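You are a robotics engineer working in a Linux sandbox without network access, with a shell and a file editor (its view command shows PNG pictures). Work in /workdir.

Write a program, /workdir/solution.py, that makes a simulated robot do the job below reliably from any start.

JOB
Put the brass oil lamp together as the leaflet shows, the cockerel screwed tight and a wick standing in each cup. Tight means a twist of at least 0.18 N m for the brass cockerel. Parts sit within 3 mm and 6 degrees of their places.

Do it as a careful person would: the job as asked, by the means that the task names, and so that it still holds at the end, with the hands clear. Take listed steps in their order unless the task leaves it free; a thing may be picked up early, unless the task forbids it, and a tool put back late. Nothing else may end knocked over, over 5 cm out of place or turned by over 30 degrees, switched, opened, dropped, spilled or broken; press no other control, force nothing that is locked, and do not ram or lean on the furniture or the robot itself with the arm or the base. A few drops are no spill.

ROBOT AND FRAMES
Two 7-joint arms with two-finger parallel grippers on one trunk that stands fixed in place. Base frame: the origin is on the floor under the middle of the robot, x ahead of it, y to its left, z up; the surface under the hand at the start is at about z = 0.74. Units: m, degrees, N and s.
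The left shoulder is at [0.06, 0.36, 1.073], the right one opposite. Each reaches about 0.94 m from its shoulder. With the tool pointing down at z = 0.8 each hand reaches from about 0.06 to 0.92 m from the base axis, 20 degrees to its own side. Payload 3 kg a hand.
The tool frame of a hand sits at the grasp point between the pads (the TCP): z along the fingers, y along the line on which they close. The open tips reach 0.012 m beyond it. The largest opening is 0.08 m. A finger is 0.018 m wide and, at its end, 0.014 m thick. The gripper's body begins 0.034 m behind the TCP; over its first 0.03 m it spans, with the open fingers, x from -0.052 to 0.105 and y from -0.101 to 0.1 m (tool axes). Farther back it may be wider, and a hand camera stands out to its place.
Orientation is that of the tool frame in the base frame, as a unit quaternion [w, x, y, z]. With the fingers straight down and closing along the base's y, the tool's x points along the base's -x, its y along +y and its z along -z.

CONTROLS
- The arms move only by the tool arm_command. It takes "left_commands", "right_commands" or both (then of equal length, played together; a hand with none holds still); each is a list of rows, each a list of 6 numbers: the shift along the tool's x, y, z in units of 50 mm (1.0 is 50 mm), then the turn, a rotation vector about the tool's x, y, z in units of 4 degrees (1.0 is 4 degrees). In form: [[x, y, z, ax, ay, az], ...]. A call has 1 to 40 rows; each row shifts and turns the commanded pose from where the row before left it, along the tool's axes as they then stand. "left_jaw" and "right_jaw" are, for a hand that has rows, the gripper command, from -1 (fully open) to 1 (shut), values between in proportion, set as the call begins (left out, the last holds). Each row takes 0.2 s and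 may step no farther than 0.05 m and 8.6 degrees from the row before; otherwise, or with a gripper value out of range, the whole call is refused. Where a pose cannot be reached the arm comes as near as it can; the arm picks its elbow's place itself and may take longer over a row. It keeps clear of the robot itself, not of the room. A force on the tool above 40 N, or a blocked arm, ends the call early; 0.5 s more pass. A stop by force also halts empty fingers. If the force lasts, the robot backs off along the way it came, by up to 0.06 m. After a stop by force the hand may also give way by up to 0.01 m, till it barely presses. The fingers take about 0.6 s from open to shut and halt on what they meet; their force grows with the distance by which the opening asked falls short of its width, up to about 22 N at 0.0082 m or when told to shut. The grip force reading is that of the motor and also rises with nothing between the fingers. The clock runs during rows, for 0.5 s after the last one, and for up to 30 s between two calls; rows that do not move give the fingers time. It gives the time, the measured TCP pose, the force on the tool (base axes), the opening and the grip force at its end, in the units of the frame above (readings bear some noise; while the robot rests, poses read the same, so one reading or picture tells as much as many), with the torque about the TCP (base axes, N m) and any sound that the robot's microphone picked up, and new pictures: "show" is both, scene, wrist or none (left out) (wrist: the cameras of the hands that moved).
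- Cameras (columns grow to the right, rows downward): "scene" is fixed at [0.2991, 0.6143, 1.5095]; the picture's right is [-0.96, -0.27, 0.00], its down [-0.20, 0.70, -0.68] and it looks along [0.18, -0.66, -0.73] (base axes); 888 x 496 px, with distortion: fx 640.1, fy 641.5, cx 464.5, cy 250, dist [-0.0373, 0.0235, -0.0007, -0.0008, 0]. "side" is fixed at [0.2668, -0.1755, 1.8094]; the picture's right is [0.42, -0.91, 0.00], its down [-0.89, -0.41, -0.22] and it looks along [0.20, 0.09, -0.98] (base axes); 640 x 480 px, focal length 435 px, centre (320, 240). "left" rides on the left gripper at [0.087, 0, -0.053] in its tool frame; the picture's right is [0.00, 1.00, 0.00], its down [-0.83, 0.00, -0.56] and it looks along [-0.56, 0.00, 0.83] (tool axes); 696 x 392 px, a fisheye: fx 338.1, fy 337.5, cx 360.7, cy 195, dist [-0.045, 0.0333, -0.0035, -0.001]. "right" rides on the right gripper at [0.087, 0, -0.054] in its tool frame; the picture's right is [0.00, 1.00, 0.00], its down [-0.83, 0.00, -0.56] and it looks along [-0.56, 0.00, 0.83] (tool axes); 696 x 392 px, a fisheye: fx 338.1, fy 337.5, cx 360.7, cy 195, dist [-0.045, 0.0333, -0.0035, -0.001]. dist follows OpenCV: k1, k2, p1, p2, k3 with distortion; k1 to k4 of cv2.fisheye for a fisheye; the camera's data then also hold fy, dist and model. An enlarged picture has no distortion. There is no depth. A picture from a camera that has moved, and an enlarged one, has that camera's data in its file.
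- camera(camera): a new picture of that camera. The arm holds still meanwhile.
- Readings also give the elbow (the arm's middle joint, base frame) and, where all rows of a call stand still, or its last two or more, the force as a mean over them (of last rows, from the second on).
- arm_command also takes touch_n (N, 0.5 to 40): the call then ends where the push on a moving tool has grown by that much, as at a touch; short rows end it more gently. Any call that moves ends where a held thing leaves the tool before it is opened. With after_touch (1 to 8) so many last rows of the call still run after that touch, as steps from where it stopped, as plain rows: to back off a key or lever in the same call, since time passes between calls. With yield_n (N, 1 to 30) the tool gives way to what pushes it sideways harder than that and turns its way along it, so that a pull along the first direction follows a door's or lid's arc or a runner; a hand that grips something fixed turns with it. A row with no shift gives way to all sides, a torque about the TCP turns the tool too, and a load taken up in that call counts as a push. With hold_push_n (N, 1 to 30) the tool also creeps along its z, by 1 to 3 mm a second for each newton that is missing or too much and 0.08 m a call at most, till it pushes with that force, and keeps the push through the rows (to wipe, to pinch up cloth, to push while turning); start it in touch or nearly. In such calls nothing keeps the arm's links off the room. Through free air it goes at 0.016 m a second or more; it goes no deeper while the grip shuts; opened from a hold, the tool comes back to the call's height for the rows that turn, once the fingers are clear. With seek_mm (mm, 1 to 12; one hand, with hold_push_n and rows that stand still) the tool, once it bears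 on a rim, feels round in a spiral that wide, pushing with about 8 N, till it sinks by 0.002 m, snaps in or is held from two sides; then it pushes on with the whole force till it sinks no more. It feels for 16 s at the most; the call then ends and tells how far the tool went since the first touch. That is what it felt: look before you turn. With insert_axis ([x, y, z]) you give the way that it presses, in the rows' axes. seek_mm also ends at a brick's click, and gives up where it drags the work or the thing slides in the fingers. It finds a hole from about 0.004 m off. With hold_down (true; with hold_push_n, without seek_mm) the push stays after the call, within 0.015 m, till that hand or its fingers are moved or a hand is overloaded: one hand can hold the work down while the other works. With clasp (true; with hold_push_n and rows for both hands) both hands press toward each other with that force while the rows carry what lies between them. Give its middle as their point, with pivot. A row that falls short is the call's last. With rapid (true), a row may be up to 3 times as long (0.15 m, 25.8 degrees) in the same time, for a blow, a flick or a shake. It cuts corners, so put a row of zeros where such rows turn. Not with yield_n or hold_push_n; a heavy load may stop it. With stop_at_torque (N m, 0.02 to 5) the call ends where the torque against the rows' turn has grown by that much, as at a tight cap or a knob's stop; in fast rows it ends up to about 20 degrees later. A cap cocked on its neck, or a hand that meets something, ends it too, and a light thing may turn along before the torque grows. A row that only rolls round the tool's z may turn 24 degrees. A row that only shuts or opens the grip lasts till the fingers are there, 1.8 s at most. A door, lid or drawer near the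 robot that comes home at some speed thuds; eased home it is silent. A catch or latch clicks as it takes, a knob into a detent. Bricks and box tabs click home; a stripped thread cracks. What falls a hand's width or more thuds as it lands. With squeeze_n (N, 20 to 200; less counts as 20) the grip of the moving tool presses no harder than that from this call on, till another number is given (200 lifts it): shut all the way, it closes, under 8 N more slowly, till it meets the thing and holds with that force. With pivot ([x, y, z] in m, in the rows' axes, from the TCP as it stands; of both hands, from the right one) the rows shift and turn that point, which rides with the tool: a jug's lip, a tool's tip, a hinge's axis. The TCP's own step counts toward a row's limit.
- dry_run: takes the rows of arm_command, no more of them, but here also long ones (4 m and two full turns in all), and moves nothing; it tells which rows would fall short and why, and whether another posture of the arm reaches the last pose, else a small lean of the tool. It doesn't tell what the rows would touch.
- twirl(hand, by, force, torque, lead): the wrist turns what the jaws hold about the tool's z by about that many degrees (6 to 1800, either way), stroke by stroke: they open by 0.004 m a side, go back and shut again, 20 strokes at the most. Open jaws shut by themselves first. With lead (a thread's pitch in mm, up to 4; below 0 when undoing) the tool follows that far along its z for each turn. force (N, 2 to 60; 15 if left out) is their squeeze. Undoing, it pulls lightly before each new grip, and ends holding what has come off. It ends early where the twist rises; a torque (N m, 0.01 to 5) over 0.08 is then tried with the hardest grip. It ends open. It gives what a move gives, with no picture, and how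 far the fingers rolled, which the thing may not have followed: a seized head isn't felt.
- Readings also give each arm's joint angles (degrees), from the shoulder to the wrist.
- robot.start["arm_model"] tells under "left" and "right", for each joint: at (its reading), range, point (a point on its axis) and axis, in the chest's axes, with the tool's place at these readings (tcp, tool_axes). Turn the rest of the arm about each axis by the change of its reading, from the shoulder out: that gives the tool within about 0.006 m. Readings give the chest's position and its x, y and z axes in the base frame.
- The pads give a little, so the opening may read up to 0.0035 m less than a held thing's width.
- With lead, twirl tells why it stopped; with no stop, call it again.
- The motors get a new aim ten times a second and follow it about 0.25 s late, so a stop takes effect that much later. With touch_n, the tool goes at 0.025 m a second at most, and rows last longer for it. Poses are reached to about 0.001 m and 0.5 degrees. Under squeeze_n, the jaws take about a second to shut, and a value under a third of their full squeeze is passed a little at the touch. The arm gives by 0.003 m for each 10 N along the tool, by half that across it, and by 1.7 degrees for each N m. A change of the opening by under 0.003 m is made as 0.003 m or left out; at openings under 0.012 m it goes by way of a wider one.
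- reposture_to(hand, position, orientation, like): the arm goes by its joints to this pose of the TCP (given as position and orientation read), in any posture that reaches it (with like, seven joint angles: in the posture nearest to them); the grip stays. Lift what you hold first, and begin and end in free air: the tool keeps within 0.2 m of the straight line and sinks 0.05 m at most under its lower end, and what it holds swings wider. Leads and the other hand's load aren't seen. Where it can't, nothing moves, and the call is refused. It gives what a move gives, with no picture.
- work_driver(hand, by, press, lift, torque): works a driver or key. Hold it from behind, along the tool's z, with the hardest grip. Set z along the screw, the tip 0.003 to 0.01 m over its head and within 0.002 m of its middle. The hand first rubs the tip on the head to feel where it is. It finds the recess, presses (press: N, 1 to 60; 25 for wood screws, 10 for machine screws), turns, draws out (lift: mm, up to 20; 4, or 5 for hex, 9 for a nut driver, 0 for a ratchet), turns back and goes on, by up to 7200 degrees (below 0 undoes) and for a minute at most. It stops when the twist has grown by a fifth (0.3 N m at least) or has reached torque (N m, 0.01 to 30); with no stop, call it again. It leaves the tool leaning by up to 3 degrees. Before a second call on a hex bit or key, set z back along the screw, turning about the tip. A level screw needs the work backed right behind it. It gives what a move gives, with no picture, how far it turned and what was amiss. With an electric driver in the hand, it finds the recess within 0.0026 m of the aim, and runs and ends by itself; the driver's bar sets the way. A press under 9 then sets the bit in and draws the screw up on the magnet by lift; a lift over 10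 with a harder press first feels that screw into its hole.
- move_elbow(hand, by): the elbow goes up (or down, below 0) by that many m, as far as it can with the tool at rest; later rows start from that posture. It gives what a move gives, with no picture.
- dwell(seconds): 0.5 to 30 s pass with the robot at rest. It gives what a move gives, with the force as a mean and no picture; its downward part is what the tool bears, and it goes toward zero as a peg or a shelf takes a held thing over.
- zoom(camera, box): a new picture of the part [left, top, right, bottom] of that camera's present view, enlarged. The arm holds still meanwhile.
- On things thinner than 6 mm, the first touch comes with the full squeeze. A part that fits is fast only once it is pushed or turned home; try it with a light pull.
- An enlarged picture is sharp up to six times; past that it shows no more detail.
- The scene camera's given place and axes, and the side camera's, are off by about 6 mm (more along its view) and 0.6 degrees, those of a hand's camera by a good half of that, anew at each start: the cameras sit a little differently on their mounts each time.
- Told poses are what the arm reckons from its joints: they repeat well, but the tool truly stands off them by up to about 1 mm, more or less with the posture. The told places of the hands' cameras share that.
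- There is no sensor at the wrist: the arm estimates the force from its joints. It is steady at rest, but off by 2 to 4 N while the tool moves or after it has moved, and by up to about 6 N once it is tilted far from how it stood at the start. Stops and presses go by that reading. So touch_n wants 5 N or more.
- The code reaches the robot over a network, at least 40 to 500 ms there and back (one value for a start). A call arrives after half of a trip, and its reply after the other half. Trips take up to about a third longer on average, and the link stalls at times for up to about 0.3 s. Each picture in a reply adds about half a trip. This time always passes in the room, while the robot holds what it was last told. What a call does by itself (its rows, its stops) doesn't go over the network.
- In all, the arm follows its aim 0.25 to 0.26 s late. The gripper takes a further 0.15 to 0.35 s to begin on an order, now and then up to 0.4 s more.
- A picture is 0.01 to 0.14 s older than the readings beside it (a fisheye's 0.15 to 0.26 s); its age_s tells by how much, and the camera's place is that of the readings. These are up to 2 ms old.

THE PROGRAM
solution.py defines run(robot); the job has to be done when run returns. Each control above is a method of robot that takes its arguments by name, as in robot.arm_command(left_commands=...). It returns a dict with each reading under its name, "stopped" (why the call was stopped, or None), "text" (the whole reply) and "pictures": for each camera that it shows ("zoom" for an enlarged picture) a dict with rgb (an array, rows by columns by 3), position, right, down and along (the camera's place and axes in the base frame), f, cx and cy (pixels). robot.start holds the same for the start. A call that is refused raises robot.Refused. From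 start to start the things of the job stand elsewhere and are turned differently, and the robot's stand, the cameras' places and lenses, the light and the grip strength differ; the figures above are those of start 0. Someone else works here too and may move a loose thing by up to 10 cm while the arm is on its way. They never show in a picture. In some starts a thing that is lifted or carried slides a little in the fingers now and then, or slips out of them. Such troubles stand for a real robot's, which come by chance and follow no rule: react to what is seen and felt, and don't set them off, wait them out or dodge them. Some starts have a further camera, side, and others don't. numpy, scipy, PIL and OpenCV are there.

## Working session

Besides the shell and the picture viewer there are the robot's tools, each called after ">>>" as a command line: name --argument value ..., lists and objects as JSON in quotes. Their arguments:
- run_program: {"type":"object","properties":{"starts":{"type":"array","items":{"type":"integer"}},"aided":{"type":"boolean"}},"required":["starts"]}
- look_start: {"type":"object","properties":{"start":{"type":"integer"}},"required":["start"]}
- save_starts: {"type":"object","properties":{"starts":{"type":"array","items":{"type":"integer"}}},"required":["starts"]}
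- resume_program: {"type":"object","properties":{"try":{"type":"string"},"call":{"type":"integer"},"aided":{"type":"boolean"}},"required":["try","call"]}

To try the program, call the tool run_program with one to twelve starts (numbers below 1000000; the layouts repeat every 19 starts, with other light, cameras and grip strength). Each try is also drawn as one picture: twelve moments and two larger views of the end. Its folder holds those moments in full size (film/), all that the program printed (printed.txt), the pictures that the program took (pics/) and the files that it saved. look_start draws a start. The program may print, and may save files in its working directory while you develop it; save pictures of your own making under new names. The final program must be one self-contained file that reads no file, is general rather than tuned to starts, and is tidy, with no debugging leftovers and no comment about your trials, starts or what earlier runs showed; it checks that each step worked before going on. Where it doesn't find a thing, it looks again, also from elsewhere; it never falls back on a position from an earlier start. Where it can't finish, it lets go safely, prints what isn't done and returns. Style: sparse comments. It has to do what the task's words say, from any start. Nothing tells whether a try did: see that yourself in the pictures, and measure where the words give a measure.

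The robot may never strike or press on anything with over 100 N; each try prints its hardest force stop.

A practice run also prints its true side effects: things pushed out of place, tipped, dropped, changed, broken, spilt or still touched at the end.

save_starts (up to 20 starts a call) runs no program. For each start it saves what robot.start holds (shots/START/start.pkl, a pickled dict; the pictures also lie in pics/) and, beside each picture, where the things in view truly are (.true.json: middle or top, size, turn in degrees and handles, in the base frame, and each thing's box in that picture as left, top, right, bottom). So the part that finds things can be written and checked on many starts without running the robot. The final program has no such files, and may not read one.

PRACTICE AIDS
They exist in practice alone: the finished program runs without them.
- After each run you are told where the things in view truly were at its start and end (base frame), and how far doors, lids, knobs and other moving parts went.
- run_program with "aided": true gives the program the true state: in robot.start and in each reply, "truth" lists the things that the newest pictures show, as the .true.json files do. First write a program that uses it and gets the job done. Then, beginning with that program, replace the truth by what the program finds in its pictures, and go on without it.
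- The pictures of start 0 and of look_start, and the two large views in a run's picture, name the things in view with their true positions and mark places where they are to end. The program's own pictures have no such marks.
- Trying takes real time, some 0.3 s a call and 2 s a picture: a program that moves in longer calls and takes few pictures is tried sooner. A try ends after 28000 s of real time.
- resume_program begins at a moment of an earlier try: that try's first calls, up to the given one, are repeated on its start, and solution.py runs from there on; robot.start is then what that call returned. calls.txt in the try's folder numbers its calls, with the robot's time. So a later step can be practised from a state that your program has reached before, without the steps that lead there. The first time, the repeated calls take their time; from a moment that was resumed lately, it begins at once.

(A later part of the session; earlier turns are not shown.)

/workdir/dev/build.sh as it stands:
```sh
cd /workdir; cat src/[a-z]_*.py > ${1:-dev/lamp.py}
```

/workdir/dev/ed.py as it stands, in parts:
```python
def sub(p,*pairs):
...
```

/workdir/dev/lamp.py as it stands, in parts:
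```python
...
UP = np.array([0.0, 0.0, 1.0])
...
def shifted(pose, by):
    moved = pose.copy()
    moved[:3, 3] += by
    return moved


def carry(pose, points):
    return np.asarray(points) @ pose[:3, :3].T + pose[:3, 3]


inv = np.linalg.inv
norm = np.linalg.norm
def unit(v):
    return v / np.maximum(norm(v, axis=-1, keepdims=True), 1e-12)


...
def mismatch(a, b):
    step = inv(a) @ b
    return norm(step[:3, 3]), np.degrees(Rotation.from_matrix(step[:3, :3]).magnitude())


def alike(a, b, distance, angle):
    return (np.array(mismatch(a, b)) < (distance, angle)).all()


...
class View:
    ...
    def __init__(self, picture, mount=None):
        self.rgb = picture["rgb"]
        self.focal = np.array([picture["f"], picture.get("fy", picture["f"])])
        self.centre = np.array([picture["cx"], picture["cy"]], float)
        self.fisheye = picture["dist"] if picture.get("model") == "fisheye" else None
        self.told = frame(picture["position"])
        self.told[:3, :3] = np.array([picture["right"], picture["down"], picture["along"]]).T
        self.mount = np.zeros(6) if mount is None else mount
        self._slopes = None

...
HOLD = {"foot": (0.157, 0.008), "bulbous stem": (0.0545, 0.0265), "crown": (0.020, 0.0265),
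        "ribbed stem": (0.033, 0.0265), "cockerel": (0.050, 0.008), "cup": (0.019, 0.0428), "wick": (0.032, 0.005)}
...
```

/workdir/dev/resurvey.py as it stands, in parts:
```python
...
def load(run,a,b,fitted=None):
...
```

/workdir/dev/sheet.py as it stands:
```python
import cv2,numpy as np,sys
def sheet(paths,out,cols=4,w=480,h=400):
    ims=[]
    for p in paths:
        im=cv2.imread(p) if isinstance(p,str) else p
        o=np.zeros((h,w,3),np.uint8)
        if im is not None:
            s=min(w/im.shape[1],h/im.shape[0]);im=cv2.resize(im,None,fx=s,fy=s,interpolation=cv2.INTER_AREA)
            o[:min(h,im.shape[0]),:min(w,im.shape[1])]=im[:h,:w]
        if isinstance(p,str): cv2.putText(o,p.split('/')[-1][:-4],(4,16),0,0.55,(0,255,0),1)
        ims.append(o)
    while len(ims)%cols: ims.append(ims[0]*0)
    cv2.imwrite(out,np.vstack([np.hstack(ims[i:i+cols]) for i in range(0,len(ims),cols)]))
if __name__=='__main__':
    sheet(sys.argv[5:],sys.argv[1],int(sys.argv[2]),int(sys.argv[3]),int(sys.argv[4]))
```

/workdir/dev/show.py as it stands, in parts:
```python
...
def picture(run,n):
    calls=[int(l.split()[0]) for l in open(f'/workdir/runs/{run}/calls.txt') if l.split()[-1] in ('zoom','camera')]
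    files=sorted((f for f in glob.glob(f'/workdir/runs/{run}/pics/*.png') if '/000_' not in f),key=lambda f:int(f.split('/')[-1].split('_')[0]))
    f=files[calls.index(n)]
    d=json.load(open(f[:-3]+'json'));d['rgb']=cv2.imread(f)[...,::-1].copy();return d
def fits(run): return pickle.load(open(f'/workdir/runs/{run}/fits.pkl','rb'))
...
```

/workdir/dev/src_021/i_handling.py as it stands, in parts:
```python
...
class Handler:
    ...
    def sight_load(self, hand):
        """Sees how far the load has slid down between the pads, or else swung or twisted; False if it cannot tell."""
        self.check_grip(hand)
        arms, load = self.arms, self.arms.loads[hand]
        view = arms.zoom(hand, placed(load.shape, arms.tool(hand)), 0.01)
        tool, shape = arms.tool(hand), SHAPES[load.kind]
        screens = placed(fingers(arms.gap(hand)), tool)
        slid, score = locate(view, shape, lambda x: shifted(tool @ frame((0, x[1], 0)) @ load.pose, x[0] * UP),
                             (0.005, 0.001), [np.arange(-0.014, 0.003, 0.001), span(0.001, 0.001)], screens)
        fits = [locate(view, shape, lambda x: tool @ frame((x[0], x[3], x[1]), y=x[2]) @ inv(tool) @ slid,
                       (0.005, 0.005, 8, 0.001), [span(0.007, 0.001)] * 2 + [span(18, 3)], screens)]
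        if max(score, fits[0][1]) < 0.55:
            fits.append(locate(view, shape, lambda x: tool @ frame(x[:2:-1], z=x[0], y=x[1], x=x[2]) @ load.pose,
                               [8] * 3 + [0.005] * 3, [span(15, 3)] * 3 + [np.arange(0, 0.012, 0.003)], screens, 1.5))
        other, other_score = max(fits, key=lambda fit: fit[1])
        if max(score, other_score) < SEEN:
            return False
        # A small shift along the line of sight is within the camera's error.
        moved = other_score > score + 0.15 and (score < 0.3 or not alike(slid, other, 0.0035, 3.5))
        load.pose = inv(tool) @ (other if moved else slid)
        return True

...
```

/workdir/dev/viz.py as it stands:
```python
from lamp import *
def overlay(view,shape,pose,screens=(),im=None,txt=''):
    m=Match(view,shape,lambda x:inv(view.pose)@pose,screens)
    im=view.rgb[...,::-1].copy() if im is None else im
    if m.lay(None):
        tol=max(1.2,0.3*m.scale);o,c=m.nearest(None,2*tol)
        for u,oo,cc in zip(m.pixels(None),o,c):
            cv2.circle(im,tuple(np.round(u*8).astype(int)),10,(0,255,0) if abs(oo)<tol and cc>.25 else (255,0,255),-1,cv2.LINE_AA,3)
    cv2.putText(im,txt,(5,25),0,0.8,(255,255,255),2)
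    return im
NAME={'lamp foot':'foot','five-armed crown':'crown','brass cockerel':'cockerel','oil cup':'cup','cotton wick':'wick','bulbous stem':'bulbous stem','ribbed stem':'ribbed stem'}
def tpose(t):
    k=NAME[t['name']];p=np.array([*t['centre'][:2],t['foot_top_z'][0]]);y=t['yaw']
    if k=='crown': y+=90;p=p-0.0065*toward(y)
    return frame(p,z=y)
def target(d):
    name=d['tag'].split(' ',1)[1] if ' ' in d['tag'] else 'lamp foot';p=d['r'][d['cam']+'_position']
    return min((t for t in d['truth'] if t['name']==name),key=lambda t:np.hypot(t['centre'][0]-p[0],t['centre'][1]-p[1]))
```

```bash
cd /workdir/dev && cat > loadray.py <<'E'
from show import *
import re
rows=[]
for f in sorted(glob.glob('/workdir/runs/01[68]_*/log.txt')+glob.glob('/workdir/runs/02[13]_*/log.txt')):
    run=f.split('/')[-2];FF=None
    for l in open(f):
        m=re.match(r'\[(\d+) .* load (.*?) True took d\((.*?)\) sw (\S+) err\((.*?)\) tilt(\d+) (.*)',l)
        if not m or int(m[6])>20: continue
        FF=FF or fits(run); n=int(m[1]); C=[F for F in FF if F[0]==n]
        T=re.findall(r's=(\S+) d\((.*?)\) sw (\S+)',m[7]); 
        if len(C)!=len(T): continue
        took=[t[1] for t in T].index(m[3]); true=C[took][3][:3,3]-np.array(m[5].split(),float)/1000
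        slid=C[0][3]; best=max(C[1:],key=lambda F:F[2]); other=best[3]
        calls=[int(l.split()[0]) for l in open(f'/workdir/runs/{run}/calls.txt') if l.split()[-1] in ('zoom','camera')]
        files=sorted((f for f in glob.glob(f'/workdir/runs/{run}/pics/*.json') if '/000_' not in f and 'true' not in f),key=lambda f:int(f.split('/')[-1].split('_')[0]))
        eye=np.array(json.load(open(files[calls.index(n)]))['position'])
        tcp=carry(C[0][4],HOLD[m[2]][0]*UP); sight=unit(tcp-eye)
        flat=shifted(other,-sight*(sight@(carry(other@inv(slid),tcp)-tcp)))
        e=[norm((P[:3,3]-true)[:2])*1000 for P in (slid,other,flat)]
        rows.append((m[2][:4],run[9:],n,int(m[6]),C[0][2],best[2],*e,*mismatch(slid,flat),took))
for k in sorted({r[0] for r in rows}):
    R=np.array([r[6:9] for r in rows if r[0]==k and r[3]<3]); print(k,len(R),'rms',np.sqrt((R**2).mean(0)).round(2),'max',R.max(0).round(1))
for r in rows:
    if r[5]>r[4]+.15 and (r[-1] or r[9]>.0025 or r[10]>3 or r[3]>3): print(*r[:4],'s %.2f %.2f err %.1f %.1f %.1f  d %.4f %.1f took %d'%r[4:])
E
OMP_NUM_THREADS=1 python3 loadray.py
```

```text
bulb 46 rms [1.17 1.17 1.09] max [3.  2.5 2.8]
cock 48 rms [1.22 1.05 1.2 ] max [2.4 2.2 2.5]
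crow 43 rms [1.15 1.24 1.15] max [2.9 2.7 2.9]
cup 208 rms [1.24 1.3  1.39] max [3.9 4.4 5.5]
ribb 45 rms [1.07 0.98 1.23] max [2.2 1.7 2.6]
wick 205 rms [1.3  2.76 1.75] max [3.4 7.9 4.4]
wick 60 870 1 s 0.67 0.82 err 1.0 3.5 3.0  d 0.0022 4.1 took 1
bulb 62 182 20 s 0.35 0.78 err 10.3 9.4 10.2  d 0.0005 0.9 took 1
cup 62 800 4 s 0.37 0.82 err 1.0 1.7 1.7  d 0.0013 3.5 took 1
wick 63 492 1 s 0.49 0.66 err 1.8 7.9 4.4  d 0.0026 4.9 took 1
wick 65 797 13 s 0.71 0.87 err 2.2 4.1 5.3  d 0.0031 5.4 took 1
bulb 66 157 18 s 0.50 0.96 err 9.2 8.1 8.4  d 0.0008 0.4 took 0
wick 66 944 11 s 0.51 0.77 err 0.3 2.9 3.2  d 0.0032 4.9 took 1
wick 93 360 0 s 0.56 0.82 err 1.2 2.7 0.8  d 0.0013 1.2 took 1
cup 94 259 3 s 0.31 0.84 err 1.2 2.2 2.1  d 0.0015 3.5 took 0
wick 96 430 1 s 0.41 0.72 err 2.3 1.5 1.5  d 0.0023 11.4 took 1
crow 97 74 0 s 0.15 0.73 err 1.0 1.0 1.0  d 0.0012 5.6 took 2
cup 99 288 4 s 0.39 0.88 err 0.3 1.7 1.3  d 0.0012 3.5 took 1
crow 102 146 0 s 0.21 0.72 err 0.7 1.3 0.6  d 0.0001 2.0 took 2
wick 104 548 1 s 0.60 0.85 err 3.1 2.2 1.9  d 0.0012 2.2 took 1
bulb 106 92 4 s 0.39 0.95 err 4.3 3.0 3.4  d 0.0009 0.0 took 0
wick 107 491 1 s 0.62 0.82 err 1.2 3.6 2.9  d 0.0018 3.1 took 0
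wick 114 396 1 s 0.68 0.88 err 0.2 4.6 1.3  d 0.0014 2.3 took 1
crow 115 104 0 s 0.17 0.68 err 0.3 0.5 0.8  d 0.0009 2.7 took 2
cup 115 369 5 s 0.32 0.80 err 0.4 2.9 2.5  d 0.0028 4.6 took 1
cup 118 237 4 s 0.38 0.83 err 0.7 0.7 1.0  d 0.0018 4.5 took 1
```

```bash
cd /workdir && python3 - <<'E'
import sys; sys.path.insert(0,'dev')
from ed import sub
sub('src/i_handling.py',
(("        # A small shift along the line","        load.pose = inv(tool) @ (other"),'''        # A small shift along the line of sight is within the camera's error, the more so for a small thing.
        same = alike(slid, other, *((0.01, 14) if load.kind == "wick" else (0.0035, 3.5)))
        moved = other_score > score + 0.15 and (score < 0.3 or not same)
'''))
E
cat src/d_survey.py src/e_hand.py
```

```text
# ---------------------------------------------------------------- survey

COUNT = {"foot": 1, "bulbous stem": 1, "crown": 1, "ribbed stem": 1, "cockerel": 1, "cup": 5, "wick": 5}
RADIUS = {"foot": 0.066, "bulbous stem": 0.022, "crown": 0.082, "ribbed stem": 0.0135, "cockerel": 0.024,
          "cup": 0.022, "wick": 0.009}
HEIGHT = {"foot": 0.182, "bulbous stem": 0.056, "crown": 0.022, "ribbed stem": 0.042, "cockerel": 0.068,
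          "cup": 0.022, "wick": 0.034}
SYMMETRY = {"crown": 72, "cockerel": 180}
UPRIGHT = frame()


def corners_of(shape):
    return np.vstack([carry(pose, facet) for piece, pose in shape for facet in piece.facets])


def settled(kind, turned):
    """The part, turned like that, standing on the plane z = 0 with its middle over the origin."""
    lowest = corners_of(placed(SHAPES[kind], turned))[:, 2].min()
    return shifted(turned, (*(-turned[:2, 2] * HEIGHT[kind] / 2), -lowest))


# The ways in which a part can lie after a fall, its top tipped toward x.
FALLEN = {kind: [settled(kind, frame(y=tip, z=spin)) for tip, spin in ways] for kind, ways in {
    "bulbous stem": [(105, 0), (75, 0), (180, 0)], "crown": [(180, 0)], "ribbed stem": [(90, 0)],
    "cockerel": [(102, 90), (102, -90), (79, 180), (90, 0), (169, 180)], "cup": [(180, 0), (44, 0), (18, 0)],
    "wick": [(108, 0), (90, 0)]}.items()}


@dataclass(eq=False)
class Part:
    kind: str
    pose: np.ndarray
    rest: np.ndarray = field(default_factory=lambda: UPRIGHT)
    strength: float = 1.0

    @property
    def shape(self):
        return placed(SHAPES[self.kind], self.pose @ self.rest)

    @property
    def fallen(self):
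        return lean(self.rest) > 1

    @property
    def lying(self):
        return 1 < lean(self.rest) < 179

    @property
    def radius(self):
        return max(RADIUS[self.kind], HEIGHT[self.kind] / 2 * self.lying)

    @property
    def headings(self):
        """The turns that it takes to tell the part's own."""
        if self.lying or self.kind == "cockerel":
            return range(-80, 100 if self.kind == "ribbed stem" else 280, 20)
        return range(0, 72, 6) if self.kind == "crown" else None


def lying_at(kind, pose, strength=1.0):
    base = frame((*carry(pose, HEIGHT[kind] / 2 * UP)[:2], TABLE), z=bearing(pose[:, 2]))
    return Part(kind, base, inv(base) @ pose, strength)


def disc(radius):
    return cv2.getStructuringElement(cv2.MORPH_ELLIPSE, (2 * radius + 1,) * 2)


def silhouette(view, shape, border=6):
    """The shape's mask in the picture and the pixel at which that mask begins."""
    sizes = np.cumsum([len(facet) for piece, _ in shape for facet in piece.facets])
    pixels = np.clip(view.pixels(corners_of(shape)), -300, 1000)
    origin = np.floor(pixels.min(0)).astype(int) - border
    mask = np.zeros((pixels.max(0) - origin + border + 1).astype(int)[::-1], np.uint8)
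    for facet in np.split(np.round((pixels - origin) * 8).astype(np.int32), sizes[:-1]):
        cv2.fillConvexPoly(mask, cv2.convexHull(facet), 1, shift=3)
    return mask, origin


def window(image, origin, size):
    shift = np.float32([[1, 0, -origin[0]], [0, 1, -origin[1]]])
    return cv2.warpAffine(image, shift, (int(size[0]), int(size[1])), flags=cv2.INTER_NEAREST)


def painted(view, shape):
    mask, origin = silhouette(view, shape)
    return window(mask, -origin, view.rgb.shape[1::-1])


class Overview:
    """A wide picture sorted into table wood, brass and white; `blind` is where known things stand in the way."""

    def __init__(self, view):
        self.view = view
        logs = np.log(cv2.GaussianBlur(view.rgb.astype(np.float32), (0, 0), 0.7) + 6)
        tones = np.dstack([logs[..., 1] - logs[..., 2], logs[..., 0] - logs[..., 1], logs[..., 1]])
        brown = (tones[..., 0] > 0.05) & (tones[..., 0] < 0.45) & (tones[..., 1] > 0.2) & (tones[..., 1] < 0.6)
        yellow, red, bright = np.moveaxis(tones - np.median(tones[brown] if brown.any() else tones[0], 0), 2, 0)
        brass = ((yellow > 0.4) & (red > -0.45)) | ((yellow > -0.02) & (view.rgb[..., 0] > 240) & (red < 0))
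        brass = cv2.morphologyEx(np.uint8(brass), cv2.MORPH_CLOSE, disc(1))
        self.brass = np.uint8(ndimage.binary_fill_holes(brass))
        self.white = np.uint8((bright > 0.42) & (red < -0.13) & (yellow < 0.05)) & ~self.brass
        yellow, red = (cv2.GaussianBlur(tone, (0, 0), 1.2) for tone in (yellow, red))
        self.wood = np.uint8((np.abs(yellow) < 0.3) & (red > -0.16) & (red < 0.3) & (bright < 0.6))
        self.blind = np.uint8(view.rgb.max(2) < 8)

    def ignore(self, shape):
        self.blind |= cv2.dilate(painted(self.view, shape), disc(4))
        for mask in (self.brass, self.white, self.wood):
            mask &= ~self.blind

    def bare_table(self):
        """Wood that joins up with the open table; the inside of a vessel's rim may have the same colour."""
        wood = cv2.erode(self.wood, disc(3))
        rims = cv2.dilate(1 - (self.wood | cv2.dilate(self.brass | self.blind, disc(3))), disc(2))
        for rim in cv2.findContours(rims, cv2.RETR_LIST, cv2.CHAIN_APPROX_SIMPLE)[0]:
            if max(cv2.boundingRect(rim)[2:]) < 100:
                cv2.fillConvexPoly(wood, cv2.convexHull(rim), 0)
        _, labels, boxes, _ = cv2.connectedComponentsWithStats(wood, connectivity=4)
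        return cv2.dilate(np.uint8((boxes[labels, 4] > 4000) & (labels > 0)), disc(2))

    def sees(self, point):
        pixel = self.view.pixels(point)
        return bool(self.view.shows(pixel, 15)) and not self.blind[int(pixel[1]), int(pixel[0])]

    def sightings(self, model):
        """Where the outline of a part that rests like the model matches a patch of its colour."""
        mask = self.white if model.kind == "wick" else self.brass
        shape = model.shape[:1] if model.kind == "foot" else model.shape
        _, _, boxes, middles = cv2.connectedComponentsWithStats(mask)
        found = []
        for box, middle in zip(boxes[1:], middles[1:]):
            spot = self.view.on_level(middle, TABLE + 0.015)[0]
            if box[4] < 25 or not 0.2 < spot[0] < 1.05 or abs(spot[1]) > 0.6:
                continue
            for heading in model.headings or [0]:
                pose = frame((*spot[:2], TABLE), z=heading)
                inside, origin = silhouette(self.view, placed(shape, pose))
                if not 0.3 < box[4] / inside.sum() < (30 if model.fallen else 8):
                    break
                around = cv2.dilate(inside, disc(4)) - cv2.dilate(inside, disc(1))
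                corner, size = box[:2] - 14, np.maximum(box[2:4] + 28, np.array(inside.shape[::-1]) + 14)
                filled, spilt, wood = (
                    cv2.matchTemplate(np.float32(window(image, corner, size)), np.float32(stencil / stencil.sum()),
                                      cv2.TM_CCORR) for image, stencil in ((mask, inside), (mask, around),
                                                                           (self.wood, around)))
                score = filled - spilt - np.maximum(0.5 - wood, 0) * 1.5
                for peak in np.argwhere((score == cv2.dilate(score, disc(5))) & (score > 0.4))[:8]:
                    at = self.view.on_level(self.view.pixels(spot) + corner + peak[::-1] - origin, spot[2])[0]
                    found.append(Part(model.kind, shifted(pose, at - spot), model.rest, float(score[tuple(peak)])))
        return strongest(found, lambda a, b: apart(a.pose, b.pose) < 0.015)


def strongest(parts, clash, counts=None):
    kept = []
    for part in sorted(parts, key=lambda p: -p.strength):
        enough = counts is not None and sum(other.kind == part.kind for other in kept) >= counts.get(part.kind, 0)
        if not enough and not any(clash(part, other) for other in kept):
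            kept.append(part)
    return kept


def agreed(overviews, kind, rest=UPRIGHT):
    """Sightings merged over the pictures, and weighed by how many of those that could show them do."""
    seen = [overview.sightings(Part(kind, frame(), rest)) for overview in overviews]
    found = []
    for part in itertools.chain(*seen):
        same = [next((p for p in sightings if apart(p.pose, part.pose) < 0.016), None) for sightings in seen]
        missed = sum(p is None and o.sees(part.pose[:3, 3] + 0.015 * UP) for p, o in zip(same, overviews))
        same = [p for p in same if p]
        scores = np.array([p.strength for p in same])
        pose = same[np.argmax(scores)].pose.copy()
        pose[:3, 3] = np.average([p.pose[:3, 3] for p in same], 0, (scores - 0.35) ** 3)
        found.append(Part(kind, pose, rest, np.sort([0.4, 0.4, *scores])[-3:].mean() - 0.015 * missed))
    return found


def overlap(a, b):
    return apart(a.pose, b.pose) < 0.8 * (RADIUS[a.kind] + RADIUS[b.kind])


class Surroundings:
    """The table top, and what else stands there: whatever no picture shows to be empty space over bare table."""
    CELL, CORNER, SIZE = 0.005, np.array([0.1, -0.75, TABLE]), (210, 300)
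    LEVELS = np.r_[0:0.15:0.01, 0.15:0.28:0.02]

    def __init__(self, overviews, parts):
        ground = np.insert(np.moveaxis(np.indices(self.SIZE), 0, 2), 2, 0, axis=2) * self.CELL + self.CORNER
        cells = ground + self.LEVELS[:, None, None, None] * UP
        bare, other = [], []
        for overview in overviews:
            pixels, table = overview.view.pixels(cells), overview.bare_table()
            bare.append(sample(table, pixels) > 0)
            other.append(sample(1 - (table | cv2.dilate(overview.brass, disc(3)) | overview.blind), pixels) > 0)
        empty = np.any(bare, 0)
        own = np.any([norm(ground - p.pose[:3, 3], axis=2) < p.radius + 0.012 for p in parts], 0)
        self.table = own | (np.sum(bare, 0)[0] >= np.maximum(np.sum(other, 0)[0], 1))
        front = np.percentile(self.table.argmax(0)[self.table.any(0)], 60)
        beyond = (np.arange(self.SIZE[0]) > front + 4)[:, None]
        solid = ~own & np.any(other, 0)[0] & np.logical_and.accumulate(~empty)
        hiding = 0
        for overview, seen in zip(overviews, other):
            eye = overview.view.pose[:3, 3]
            behind = eye + (cells - eye) * ((TABLE - eye[2]) / np.minimum(cells[..., 2:] - eye[2], -0.01))
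            hiding = hiding + (seen & (sample(np.uint8(self.table), self.cell_of(behind)[..., 1::-1]) > 0))
        raised = (hiding >= 2) & (np.sum(other, 0) >= 3) & ~empty & ~own & (self.LEVELS < 0.15)[:, None, None]
        solid, raised = (ndimage.binary_opening(v & beyond, np.ones((1, 3, 3))) for v in (solid, raised))
        solid |= ndimage.binary_dilation(raised, disc(2)[None]) & ~own
        self.heights = ndimage.grey_closing((solid * (self.LEVELS + 0.005)[:, None, None]).max(0), 5)
        # The tall things are leaflets, whose sheets lean back from their front edges.
        tall = self.heights > 0.19
        depth = ndimage.maximum_filter1d(np.cumsum(tall, 0), 15, axis=1) * self.CELL
        self.heights = np.where(tall, np.minimum(self.heights, 0.015 + depth / np.tan(np.radians(19))), self.heights)
        filled = self.heights[::2, ::2, None] > np.arange(0, 0.28, 2 * self.CELL)
        skin = filled & ~ndimage.binary_erosion(filled, np.ones((3, 3, 3)), border_value=1)
        self.points = np.argwhere(skin) * 2 * self.CELL + self.CORNER + self.CELL * UP

    def cell_of(self, points):
        return (points - self.CORNER) / self.CELL

    def table_share(self, point, radius):
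        row, col = np.round(self.cell_of(point)[:2]).astype(int)
        half = int(radius / self.CELL) + 1
        patch = window(np.uint8(self.table), (col - half, row - half), (2 * half + 1,) * 2)
        return patch[disc(half) > 0].mean()


# ---------------------------------------------------------------- the hand and arm

FLIP = frame(y=180)
SIDE = {"left": 1, "right": -1}
SHOULDER = {hand: np.array([0.06, 0.36 * side, 1.073]) for hand, side in SIDE.items()}
UPPER_ARM, FOREARM, WRIST_OFFSET, HAND_LENGTH = 0.327, 0.393, 0.088, 0.207
STRETCH = (0.20, 0.712)
ROLL_MIDDLE, ROLL_HALF = -45, 164

# Ranges of x, y and z in the tool's axes (mm); a finger's y counts from its pad.
FINGER_BLOCKS = [((-9, 9), (0, 14.5), (-6, 12)), ((-10, 10), (4, 20), (-15, -6)), ((-11, 11), (10, 27), (-34, -15))]
HAND_BLOCKS = [
    ((-21, 21), (-102, 102), (-46, -33)), ((-31, 31), (-102, 102), (-115, -46)), ((-53, -30), (-17, 17), (-82, -43)),
    ((26, 92), (-14, 14), (-99, -68)), ((83, 99), (-14, 14), (-85, -48)), ((73, 106), (-14, 14), (-80, -55)),
    ((95, 113), (-14, 14), (-76, -62)), ((-72, 46), (-70, 70), (-160, -115)), ((-48, 48), (-48, 48), (-260, -160))]


def tool_at(point, yaw, tilt=0.0):
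    """Fingers down; the camera is on the side away from `yaw`, and a positive tilt raises it."""
    return frame(point, z=yaw, y=tilt) @ FLIP


def yaw_of(tool):
    return bearing(tool[:, 1]) - 90


def drawn_back(tool, distance):
    return shifted(tool, -distance * tool[:3, 2])


def fingers(gap):
    """The fingers as a shape that hides things from the hand's camera."""
    one = [(Slab([(x[0], z[0]), (x[1], z[0]), (x[1], z[1]), (x[0], z[1])], y[1] - y[0]),
            frame((0, gap / 2 + sum(y) / 2000, 0))) for x, y, z in FINGER_BLOCKS]
    return one + placed(one, frame(z=180))


def off_hand(points, tool, gap, plenty):
    """How far the hand is from the nearest of the points, as a share of `plenty`."""
    blocks = np.array(HAND_BLOCKS + FINGER_BLOCKS) / 1000
    blocks[len(HAND_BLOCKS):, 1] += gap / 2
    x, y, z = carry(inv(tool), points).T
    local = np.array([x, np.abs(y), z])[:, (z < 0.012 + plenty) & (np.abs(y) < 0.102 + plenty) & (np.abs(x) < 0.14)]
    over = np.maximum(np.maximum(blocks[..., :1] - local, local - blocks[..., 1:]), 0)
    return np.sqrt((over ** 2).sum(1).min(initial=plenty ** 2)) / plenty


def lowest(tool):
    """The height of the hand's lowest corner while its fingers close level."""
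    corners = [corner for block in HAND_BLOCKS + FINGER_BLOCKS for corner in itertools.product(*block)]
    return carry(tool, np.array(corners) / 1000)[:, 2].min()


def off_line(points, start, end):
    points, way = np.atleast_2d(points) - start, end - start
    return norm(points - np.clip(points @ way / (way @ way + 1e-12), 0, 1)[:, None] * way, axis=1)


class Posture:
    """About how the arm stands with its tool at a pose and its elbow up."""

    def __init__(self, hand, tool):
        self.axis = tool[:3, 2]
        self.flange = tool[:3, 3] - HAND_LENGTH * self.axis
        self.elbow = SHOULDER[hand] + 0.1 * UP
        for _ in range(2):
            inward = self.elbow - self.flange
            self.inward = unit(inward - (inward @ self.axis) * self.axis)
            self.wrist = self.flange + WRIST_OFFSET * self.inward
            self.stretch = norm(self.wrist - SHOULDER[hand])
            line = (self.wrist - SHOULDER[hand]) / self.stretch
            along = min((self.stretch ** 2 + UPPER_ARM ** 2 - FOREARM ** 2) / (2 * self.stretch), UPPER_ARM)
            rise = 0.7 * np.sqrt(max(UPPER_ARM ** 2 - along ** 2, 0))
            self.elbow = SHOULDER[hand] + along * line + rise * unit(UP - line[2] * line)
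        self.bend = bearing((self.elbow - self.wrist) @ np.c_[-self.axis, self.inward])
        roll = SIDE[hand] * bearing(self.inward @ tool[:3, :2])
        roll = ROLL_MIDDLE + wrap(roll - ROLL_MIDDLE)
        self.roll_spare = ROLL_HALF - abs(roll - ROLL_MIDDLE)
        self.outward = bearing(line)
        about = self.outward + SIDE[hand] * roll
        self.yaw = about + wrap(yaw_of(tool) - about)

    def clearance(self, points):
        across = 0.06 * np.cross(self.axis, self.inward)
        links = (self.flange, self.wrist), (self.wrist - across, self.wrist + across), (self.wrist, self.elbow)
        return min(off_line(points, *link).min(initial=1.0) for link in links) - 0.07
```

```bash
cd /workdir && cat src/g_plan.py; sed -n 14,22p src/j_job.py
```

```text
# ---------------------------------------------------------------- planning

STACK = {"foot": 0.0, "bulbous stem": 0.050, "crown": 0.106, "ribbed stem": 0.128, "cockerel": 0.170}
PLACES = [(kind, frame(height * UP)) for kind, height in STACK.items()] + [
    (kind, shifted(ring, height * UP)) for kind, height in (("cup", 0.105), ("wick", 0.116)) for ring in RINGS]
FOOT, CROWN, COCKEREL = (list(STACK).index(kind) for kind in ("foot", "crown", "cockerel"))
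ROD_TIP = TABLE + HEIGHT["foot"]
ROD_GRIP_FLOOR = ROD_TIP - 0.031

# Where along its axis a part is taken, and how wide it is there.
HOLD = {"foot": (0.157, 0.008), "bulbous stem": (0.0545, 0.0265), "crown": (0.020, 0.0265),
        "ribbed stem": (0.033, 0.0265), "cockerel": (0.050, 0.008), "cup": (0.019, 0.0428), "wick": (0.032, 0.005)}
FALLEN_HOLD = {"bulbous stem": (0.024, 0.043), "ribbed stem": (0.029, 0.0265), "cockerel": (0.012, 0.0295),
               "cup": (0.0185, 0.0428), "wick": (0.0128, 0.0165)}
EDGE_HOLD = (0.044, 0.008)
FALLEN_TILTS = [(50, 0), (-32, 180), (-26, 180), (38, 0), (0, 0), (0, 180), (24, 0), (24, 180), (44, 180)]
LEAST_EASE, FAIR_EASE = 0.1, 0.45
RIGHTS_ITSELF = 29
OVER_TABLE, OVER_ARMS = 0.0012, 0.008
ALL_ROUND = range(0, 360, 15)


def grips_on(kind, tilts):
    """Poses of the tool in the frame of a part that stands."""
    yaws = (0, 24, 48) if kind == "crown" else (0,)
    return [tool_at(HOLD[kind][0] * UP, yaw, tilt) for tilt in tilts for yaw in yaws]


# Cups and wicks go in with the hand leaning off the cockerel.
FITTING_GRIPS = {kind: grips_on(kind, [0]) for kind in STACK} | {
    "foot": grips_on("foot", (0, 15, -15)), "cup": grips_on("cup", (-18, -24, -29)),
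    "wick": grips_on("wick", (-24, -18, -30))}


def hold_on(part):
    if part.kind == "cockerel" and abs(part.rest[2, 0]) > 0.85:
        return EDGE_HOLD
    return (FALLEN_HOLD if part.fallen else HOLD).get(part.kind, HOLD[part.kind])


def opening_for(part):
    return hold_on(part)[1] + (0.022 if part.fallen or part.kind in ("foot", "cockerel") else 0.016)


def off_table(part, tools, opening):
    """Those of the tool's poses about a loose part that leave it free, raised as the table requires, as grips."""
    skin = skin_of(placed(SHAPES[part.kind], part.rest))
    tools = [shifted(tool, max(OVER_TABLE - lowest(tool), 0) * UP) for tool in tools]
    return [inv(part.rest) @ tool for tool in tools if off_hand(skin, tool, opening, 0.002) >= 1]


def any_grips(part):
    """All proper grips on a loose part. On a fallen one, those that lean farthest toward its top come first."""
    if not part.fallen and part.kind == "crown":
        return [shifted(tool, max(OVER_ARMS - lowest(tool), 0) * UP) for tool in grips_on("crown", (0, -14, -24, 30))]
    if not part.fallen:
        return grips_on(part.kind, [0, -18, 18, -28, 32, 44] + [54, 62] * (part.kind == "wick"))
    if part.kind not in FALLEN_HOLD:
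        return []
    point = carry(part.rest, hold_on(part)[0] * UP)
    tools = [drawn_back(tool_at(point, yaw, tilt), 0.004) for tilt, yaw in FALLEN_TILTS]
    return off_table(part, tools, opening_for(part))


def rough_grips(part, opening):
    """Grips from all sides that may turn the part, but are good for drawing it along."""
    height = 0.006 if part.fallen else HOLD[part.kind][0]
    tools = [tool_at(height * UP, yaw, tilt) for tilt in (0, 25, -25, 44) for yaw in ALL_ROUND]
    return off_table(part, tools, opening)


def most_upright(kind, grip):
    """How a part in this grip rests when it is set as near upright as the table leaves room for the hand."""
    tips = sorted(np.radians(np.arange(-180, 180, 2)), key=abs)
    rests = (settled(kind, twist([0, 0, 0, *grip[:3, 1] * tip])) for tip in tips)
    return max(rests, key=lambda rest: min(lowest(rest @ grip), 2 * OVER_TABLE))


def bearer(place):
    return place - len(RINGS) if PLACES[place][0] == "wick" else CROWN


class Lamp:
    def __init__(self, pose):
        self.pose, self.fitted, self.off_centre = pose, {FOOT}, set()
        self.beak, self.thread_left, self.tight = 0.0, 0.0, False

    def part(self, place):
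        kind, own = PLACES[place]
        if place == COCKEREL:
            own = own @ frame(max(self.thread_left, 0) * UP, z=self.beak)
        return Part(kind, self.pose @ own)

    def shape(self, but=None):
        return [piece for place in self.fitted - {but} for piece in self.part(place).shape]

    def finished(self, but=()):
        """All that will stand there, with the cockerel facing every way."""
        parts = [self.part(place) for place in range(len(PLACES)) if place not in but]
        parts += [Part("cockerel", self.part(COCKEREL).pose @ frame(z=yaw)) for yaw in range(24, 360, 24)]
        return [piece for part in parts for piece in part.shape]

    def open_places(self):
        """The places of the leaflet's next step."""
        waiting = [place for place in range(len(PLACES)) if place not in self.fitted]
        return [place for place in waiting if PLACES[place][0] == PLACES[waiting[0]][0]]


class Station:
    """Where a part is taken up or let go, the yaws that the tool may have against it there, and what stands near."""

    def __init__(self, part, room, things, yaws=None, sweep=0, place=None):
        self.part, self.sweep, self.place, self.opening = part, sweep, place, opening_for(part)
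        self.yaws = yaws or range(0, 360, 360 if part.lying else SYMMETRY.get(part.kind, 15))
        at, things = part.pose[:3, 3], skin_of(things)
        self.skin, self.fixed = (points[(norm(points - at, axis=1) < 0.33) & (points[:, 2] > at[2] - 0.03)]
                                 for points in (thinned(things, 0.003), room.points))
        tall = np.vstack([things, room.points])
        self.tall = thinned(tall[(norm(tall - at, axis=1) < 0.5) & (tall[:, 2] > at[2] + 0.04)], 0.02)
        self.stances = {}

    def tool(self, grip, yaw):
        return self.part.pose @ frame(z=yaw) @ self.part.rest @ grip

    def eases(self, hand, tool):
        hover, _ = approach(tool)
        for pose in (tool, drawn_back(hover, -0.045), hover, (hover + overhead(hand, hover)) / 2):
            posture = Posture(hand, pose)
            yield min(posture.roll_spare / 45, 0.65 + posture.bend / 40)
            yield min((STRETCH[1] - posture.stretch) / 0.03, (posture.stretch - STRETCH[0]) / 0.06)
            yield off_hand(self.skin, pose, self.opening, 0.015)
            yield off_hand(self.fixed, pose, self.opening, 0.025)
            yield posture.clearance(self.tall) / 0.03


def thinned(points, cell):
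    return points[np.unique(np.floor(points / cell) @ (1e8, 1e4, 1), return_index=True)[1]]


def station_on(lamp, place, room):
    part = lamp.part(place)
    if part.kind not in STACK:
        things = lamp.finished(but=range(len(STACK) + place % len(RINGS), len(PLACES), len(RINGS)))
        return Station(part, room, things, range(135, 226, 15), place=place)
    part.pose[2, 3] = max(part.pose[2, 3], ROD_GRIP_FLOOR - HOLD[part.kind][0])
    if part.kind == "cockerel":
        return Station(part, room, [], ALL_ROUND, 180, place)
    return Station(part, room, [], place=place)


def approach(tool):
    """The poses from which the hand looks at a station, and from which it goes straight down to it."""
    above = shifted(tool, 0.015 * UP)
    return drawn_back(above, 0.085), above


@dataclass
class Way:
    ease: float
    hand: str
    source: Station
    take: np.ndarray
    goal: Station
    leave: np.ndarray


class Planner:
    def __init__(self):
        self.room, self.barred = None, []

    def ease(self, hand, station, tool, floor=0.0):
        """The least reach and clearance on the way to the tool's pose; 1 is plenty, `floor` or less counts as 0."""
        if any(hand == other and alike(tool, pose, 0.012, 5) for other, pose in self.barred):
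            return 0.0
        least = 1.0
        for value in station.eases(hand, tool):
            least = min(least, value)
            if least <= floor:
                return 0.0
        return least

    def stance(self, hand, station, grip):
        """The easiest pose of the tool at the station, with its ease."""
        key = hand, grip.tobytes()
        if key not in station.stances:
            best = 0.0, None
            if norm((station.part.pose[:3, 3] - SHOULDER[hand])[:2]) < 0.93:
                for yaw in sorted(station.yaws, key=lambda y: -Posture(hand, station.tool(grip, y)).roll_spare):
                    floor = max(best[0], LEAST_EASE)
                    ease = 1.0
                    for back in range(0, station.sweep + 1, 45):
                        ease = ease and min(ease, self.ease(hand, station, station.tool(grip, yaw - back), floor))
                    if ease > best[0]:
                        best = ease, station.tool(grip, yaw)
                    if ease >= 1:
                        break
            station.stances[key] = best
        return station.stances[key]

    def access(self, station, grips):
        """For each hand, the ease of its best grip."""
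        return [max((self.stance(hand, station, grip)[0] for grip in grips), default=0) for hand in HANDS]

    def way(self, source, goal, grips):
        ways = []
        for hand, (rank, grip) in itertools.product(HANDS, enumerate(grips)):
            first, take = self.stance(hand, source, grip)
            second, leave = self.stance(hand, goal, grip) if first else (0, None)
            if second:
                ease = (min(first, second) + 0.2 * max(first, second)) * 0.95 ** rank
                ways.append(Way(ease, hand, source, take, goal, leave))
        return max(ways, key=lambda way: way.ease, default=None)

    def best_way(self, sources, goals):
        """The easiest of the ways that together serve the most goals."""
        ways = [[self.way(source, goal, FITTING_GRIPS[goal.part.kind]) for goal in goals] for source in sources]
        worth = np.array([[1 + way.ease if way else 0 for way in row] for row in ways])
        row, col = max(zip(*linear_sum_assignment(worth, maximize=True)), key=lambda pair: worth[pair])
        return ways[row][col]

    def lamp_at(self, point, wanted):
        """The lamp at the point with its crown turned for the best access; None if none has the wanted ease."""
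        best = wanted, None
        for heading in range(0, 72, 12):
            lamp, eases = Lamp(frame(point, z=heading)), []
            for place in sorted(range(COCKEREL, len(PLACES)), key=lambda p: -lamp.part(p).pose[0, 3]):
                eases.append(self.access(station_on(lamp, place, self.room), FITTING_GRIPS[PLACES[place][0]]))
                if max(eases[-1]) < wanted:
                    break
            else:
                worth = min(map(max, eases)) + 0.2 * np.mean([sum(both) for both in eases])
                best = max(best, (worth, lamp), key=lambda pair: pair[0])
        return best[1]

    def spots(self, radius, step):
        """Points of the table with that much room about them."""
        grid = [np.array([x, y, TABLE]) for x in np.arange(0.3, 0.8, step) for y in np.arange(-0.42, 0.43, step)]
        return [spot for spot in grid if self.room.table_share(spot, radius) > 0.97]

    def clearance(self, start, end):
        """How far a stretch of line on the table keeps from what else stands there."""
        return off_line(self.room.points[:, :2], start[:2], end[:2]).min(initial=1.0)



    def station(self, part, lamp_shape, without=(), yaws=None):
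        others = [piece for other in self.bench.loose if other not in (part, *without) for piece in other.shape]
        return Station(part, self.planner.room, others + lamp_shape, yaws)

    def access(self, part, lamp_shape, without=()):
        return max(self.planner.access(self.station(part, lamp_shape, without), any_grips(part)))

    def goals(self, kind, lamp):
```

View /workdir/runs/023_start108/film.png

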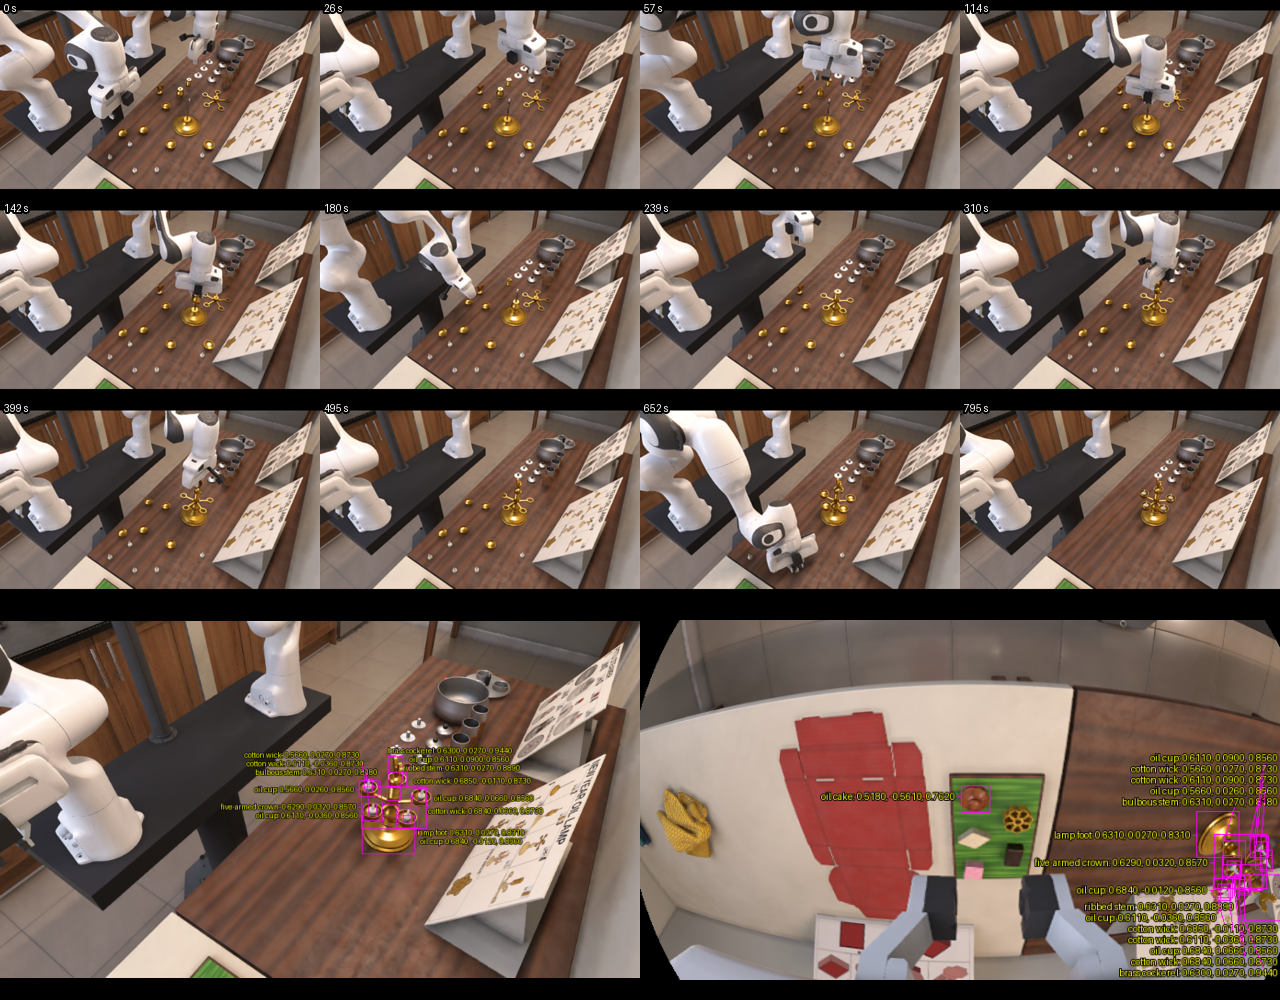

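```bash
cd /workdir && export OMP_NUM_THREADS=1 && grep -hil "crack" runs/0[12]*/log.txt | head; grep -h "thud\|sound" runs/023_*/log.txt | cut -c1-200 | head -5; sh dev/build.sh && python3 dev/lint.py; awk 'length>120' dev/lamp.py | head; grep -n "#" dev/lamp.py | grep -v "# ------"
```

```text
[492 806s]    arm left {} [0.5729, -0.0583, 1.0701] F [1.7, -2.4, 0.0] Mz -0.26 gap 0.0 the held thing left the tool; the comman [('heard', 'thud')] 
once: ['numpy']
undefined: {'touch'}
ignore {'mask'}
long: []
224:# The ribbed stem's ends differ only by this countersink in its underside.
416:# The ways in which a part can lie after a fall, its top tipped toward x.
604:        # The tall things are leaflets, whose sheets lean back from their front edges.
631:# Ranges of x, y and z in the tool's axes (mm); a finger's y counts from its pad.
758:        self.loads = {}  # by hand: the part that it carries, in the tool's frame
879:# Where along its axis a part is taken, and how wide it is there.
898:# Cups and wicks go in with the hand leaning off the cockerel.
1116:# Left hand's x, y, yaw and tilt; the right hand mirrors it.
1432:        self.slack = []  # torque readings while the cockerel still turns freely
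1492:        # A small shift along the line of sight is within the camera's error, the more so for a small thing.
1610:                    # The reading drifts; its drop as the jaws open is the twist that they passed on.
```

```bash
cd /workdir && sh dev/build.sh solution.py && python3 -c "import ast;ast.parse(open('solution.py').read())" && grep -c "DEV ONLY\|open(\|truth" solution.py; md5sum solution.py
```

```text
0
e1b63a9c21208c9686377d0ae20e8e89  solution.py
```

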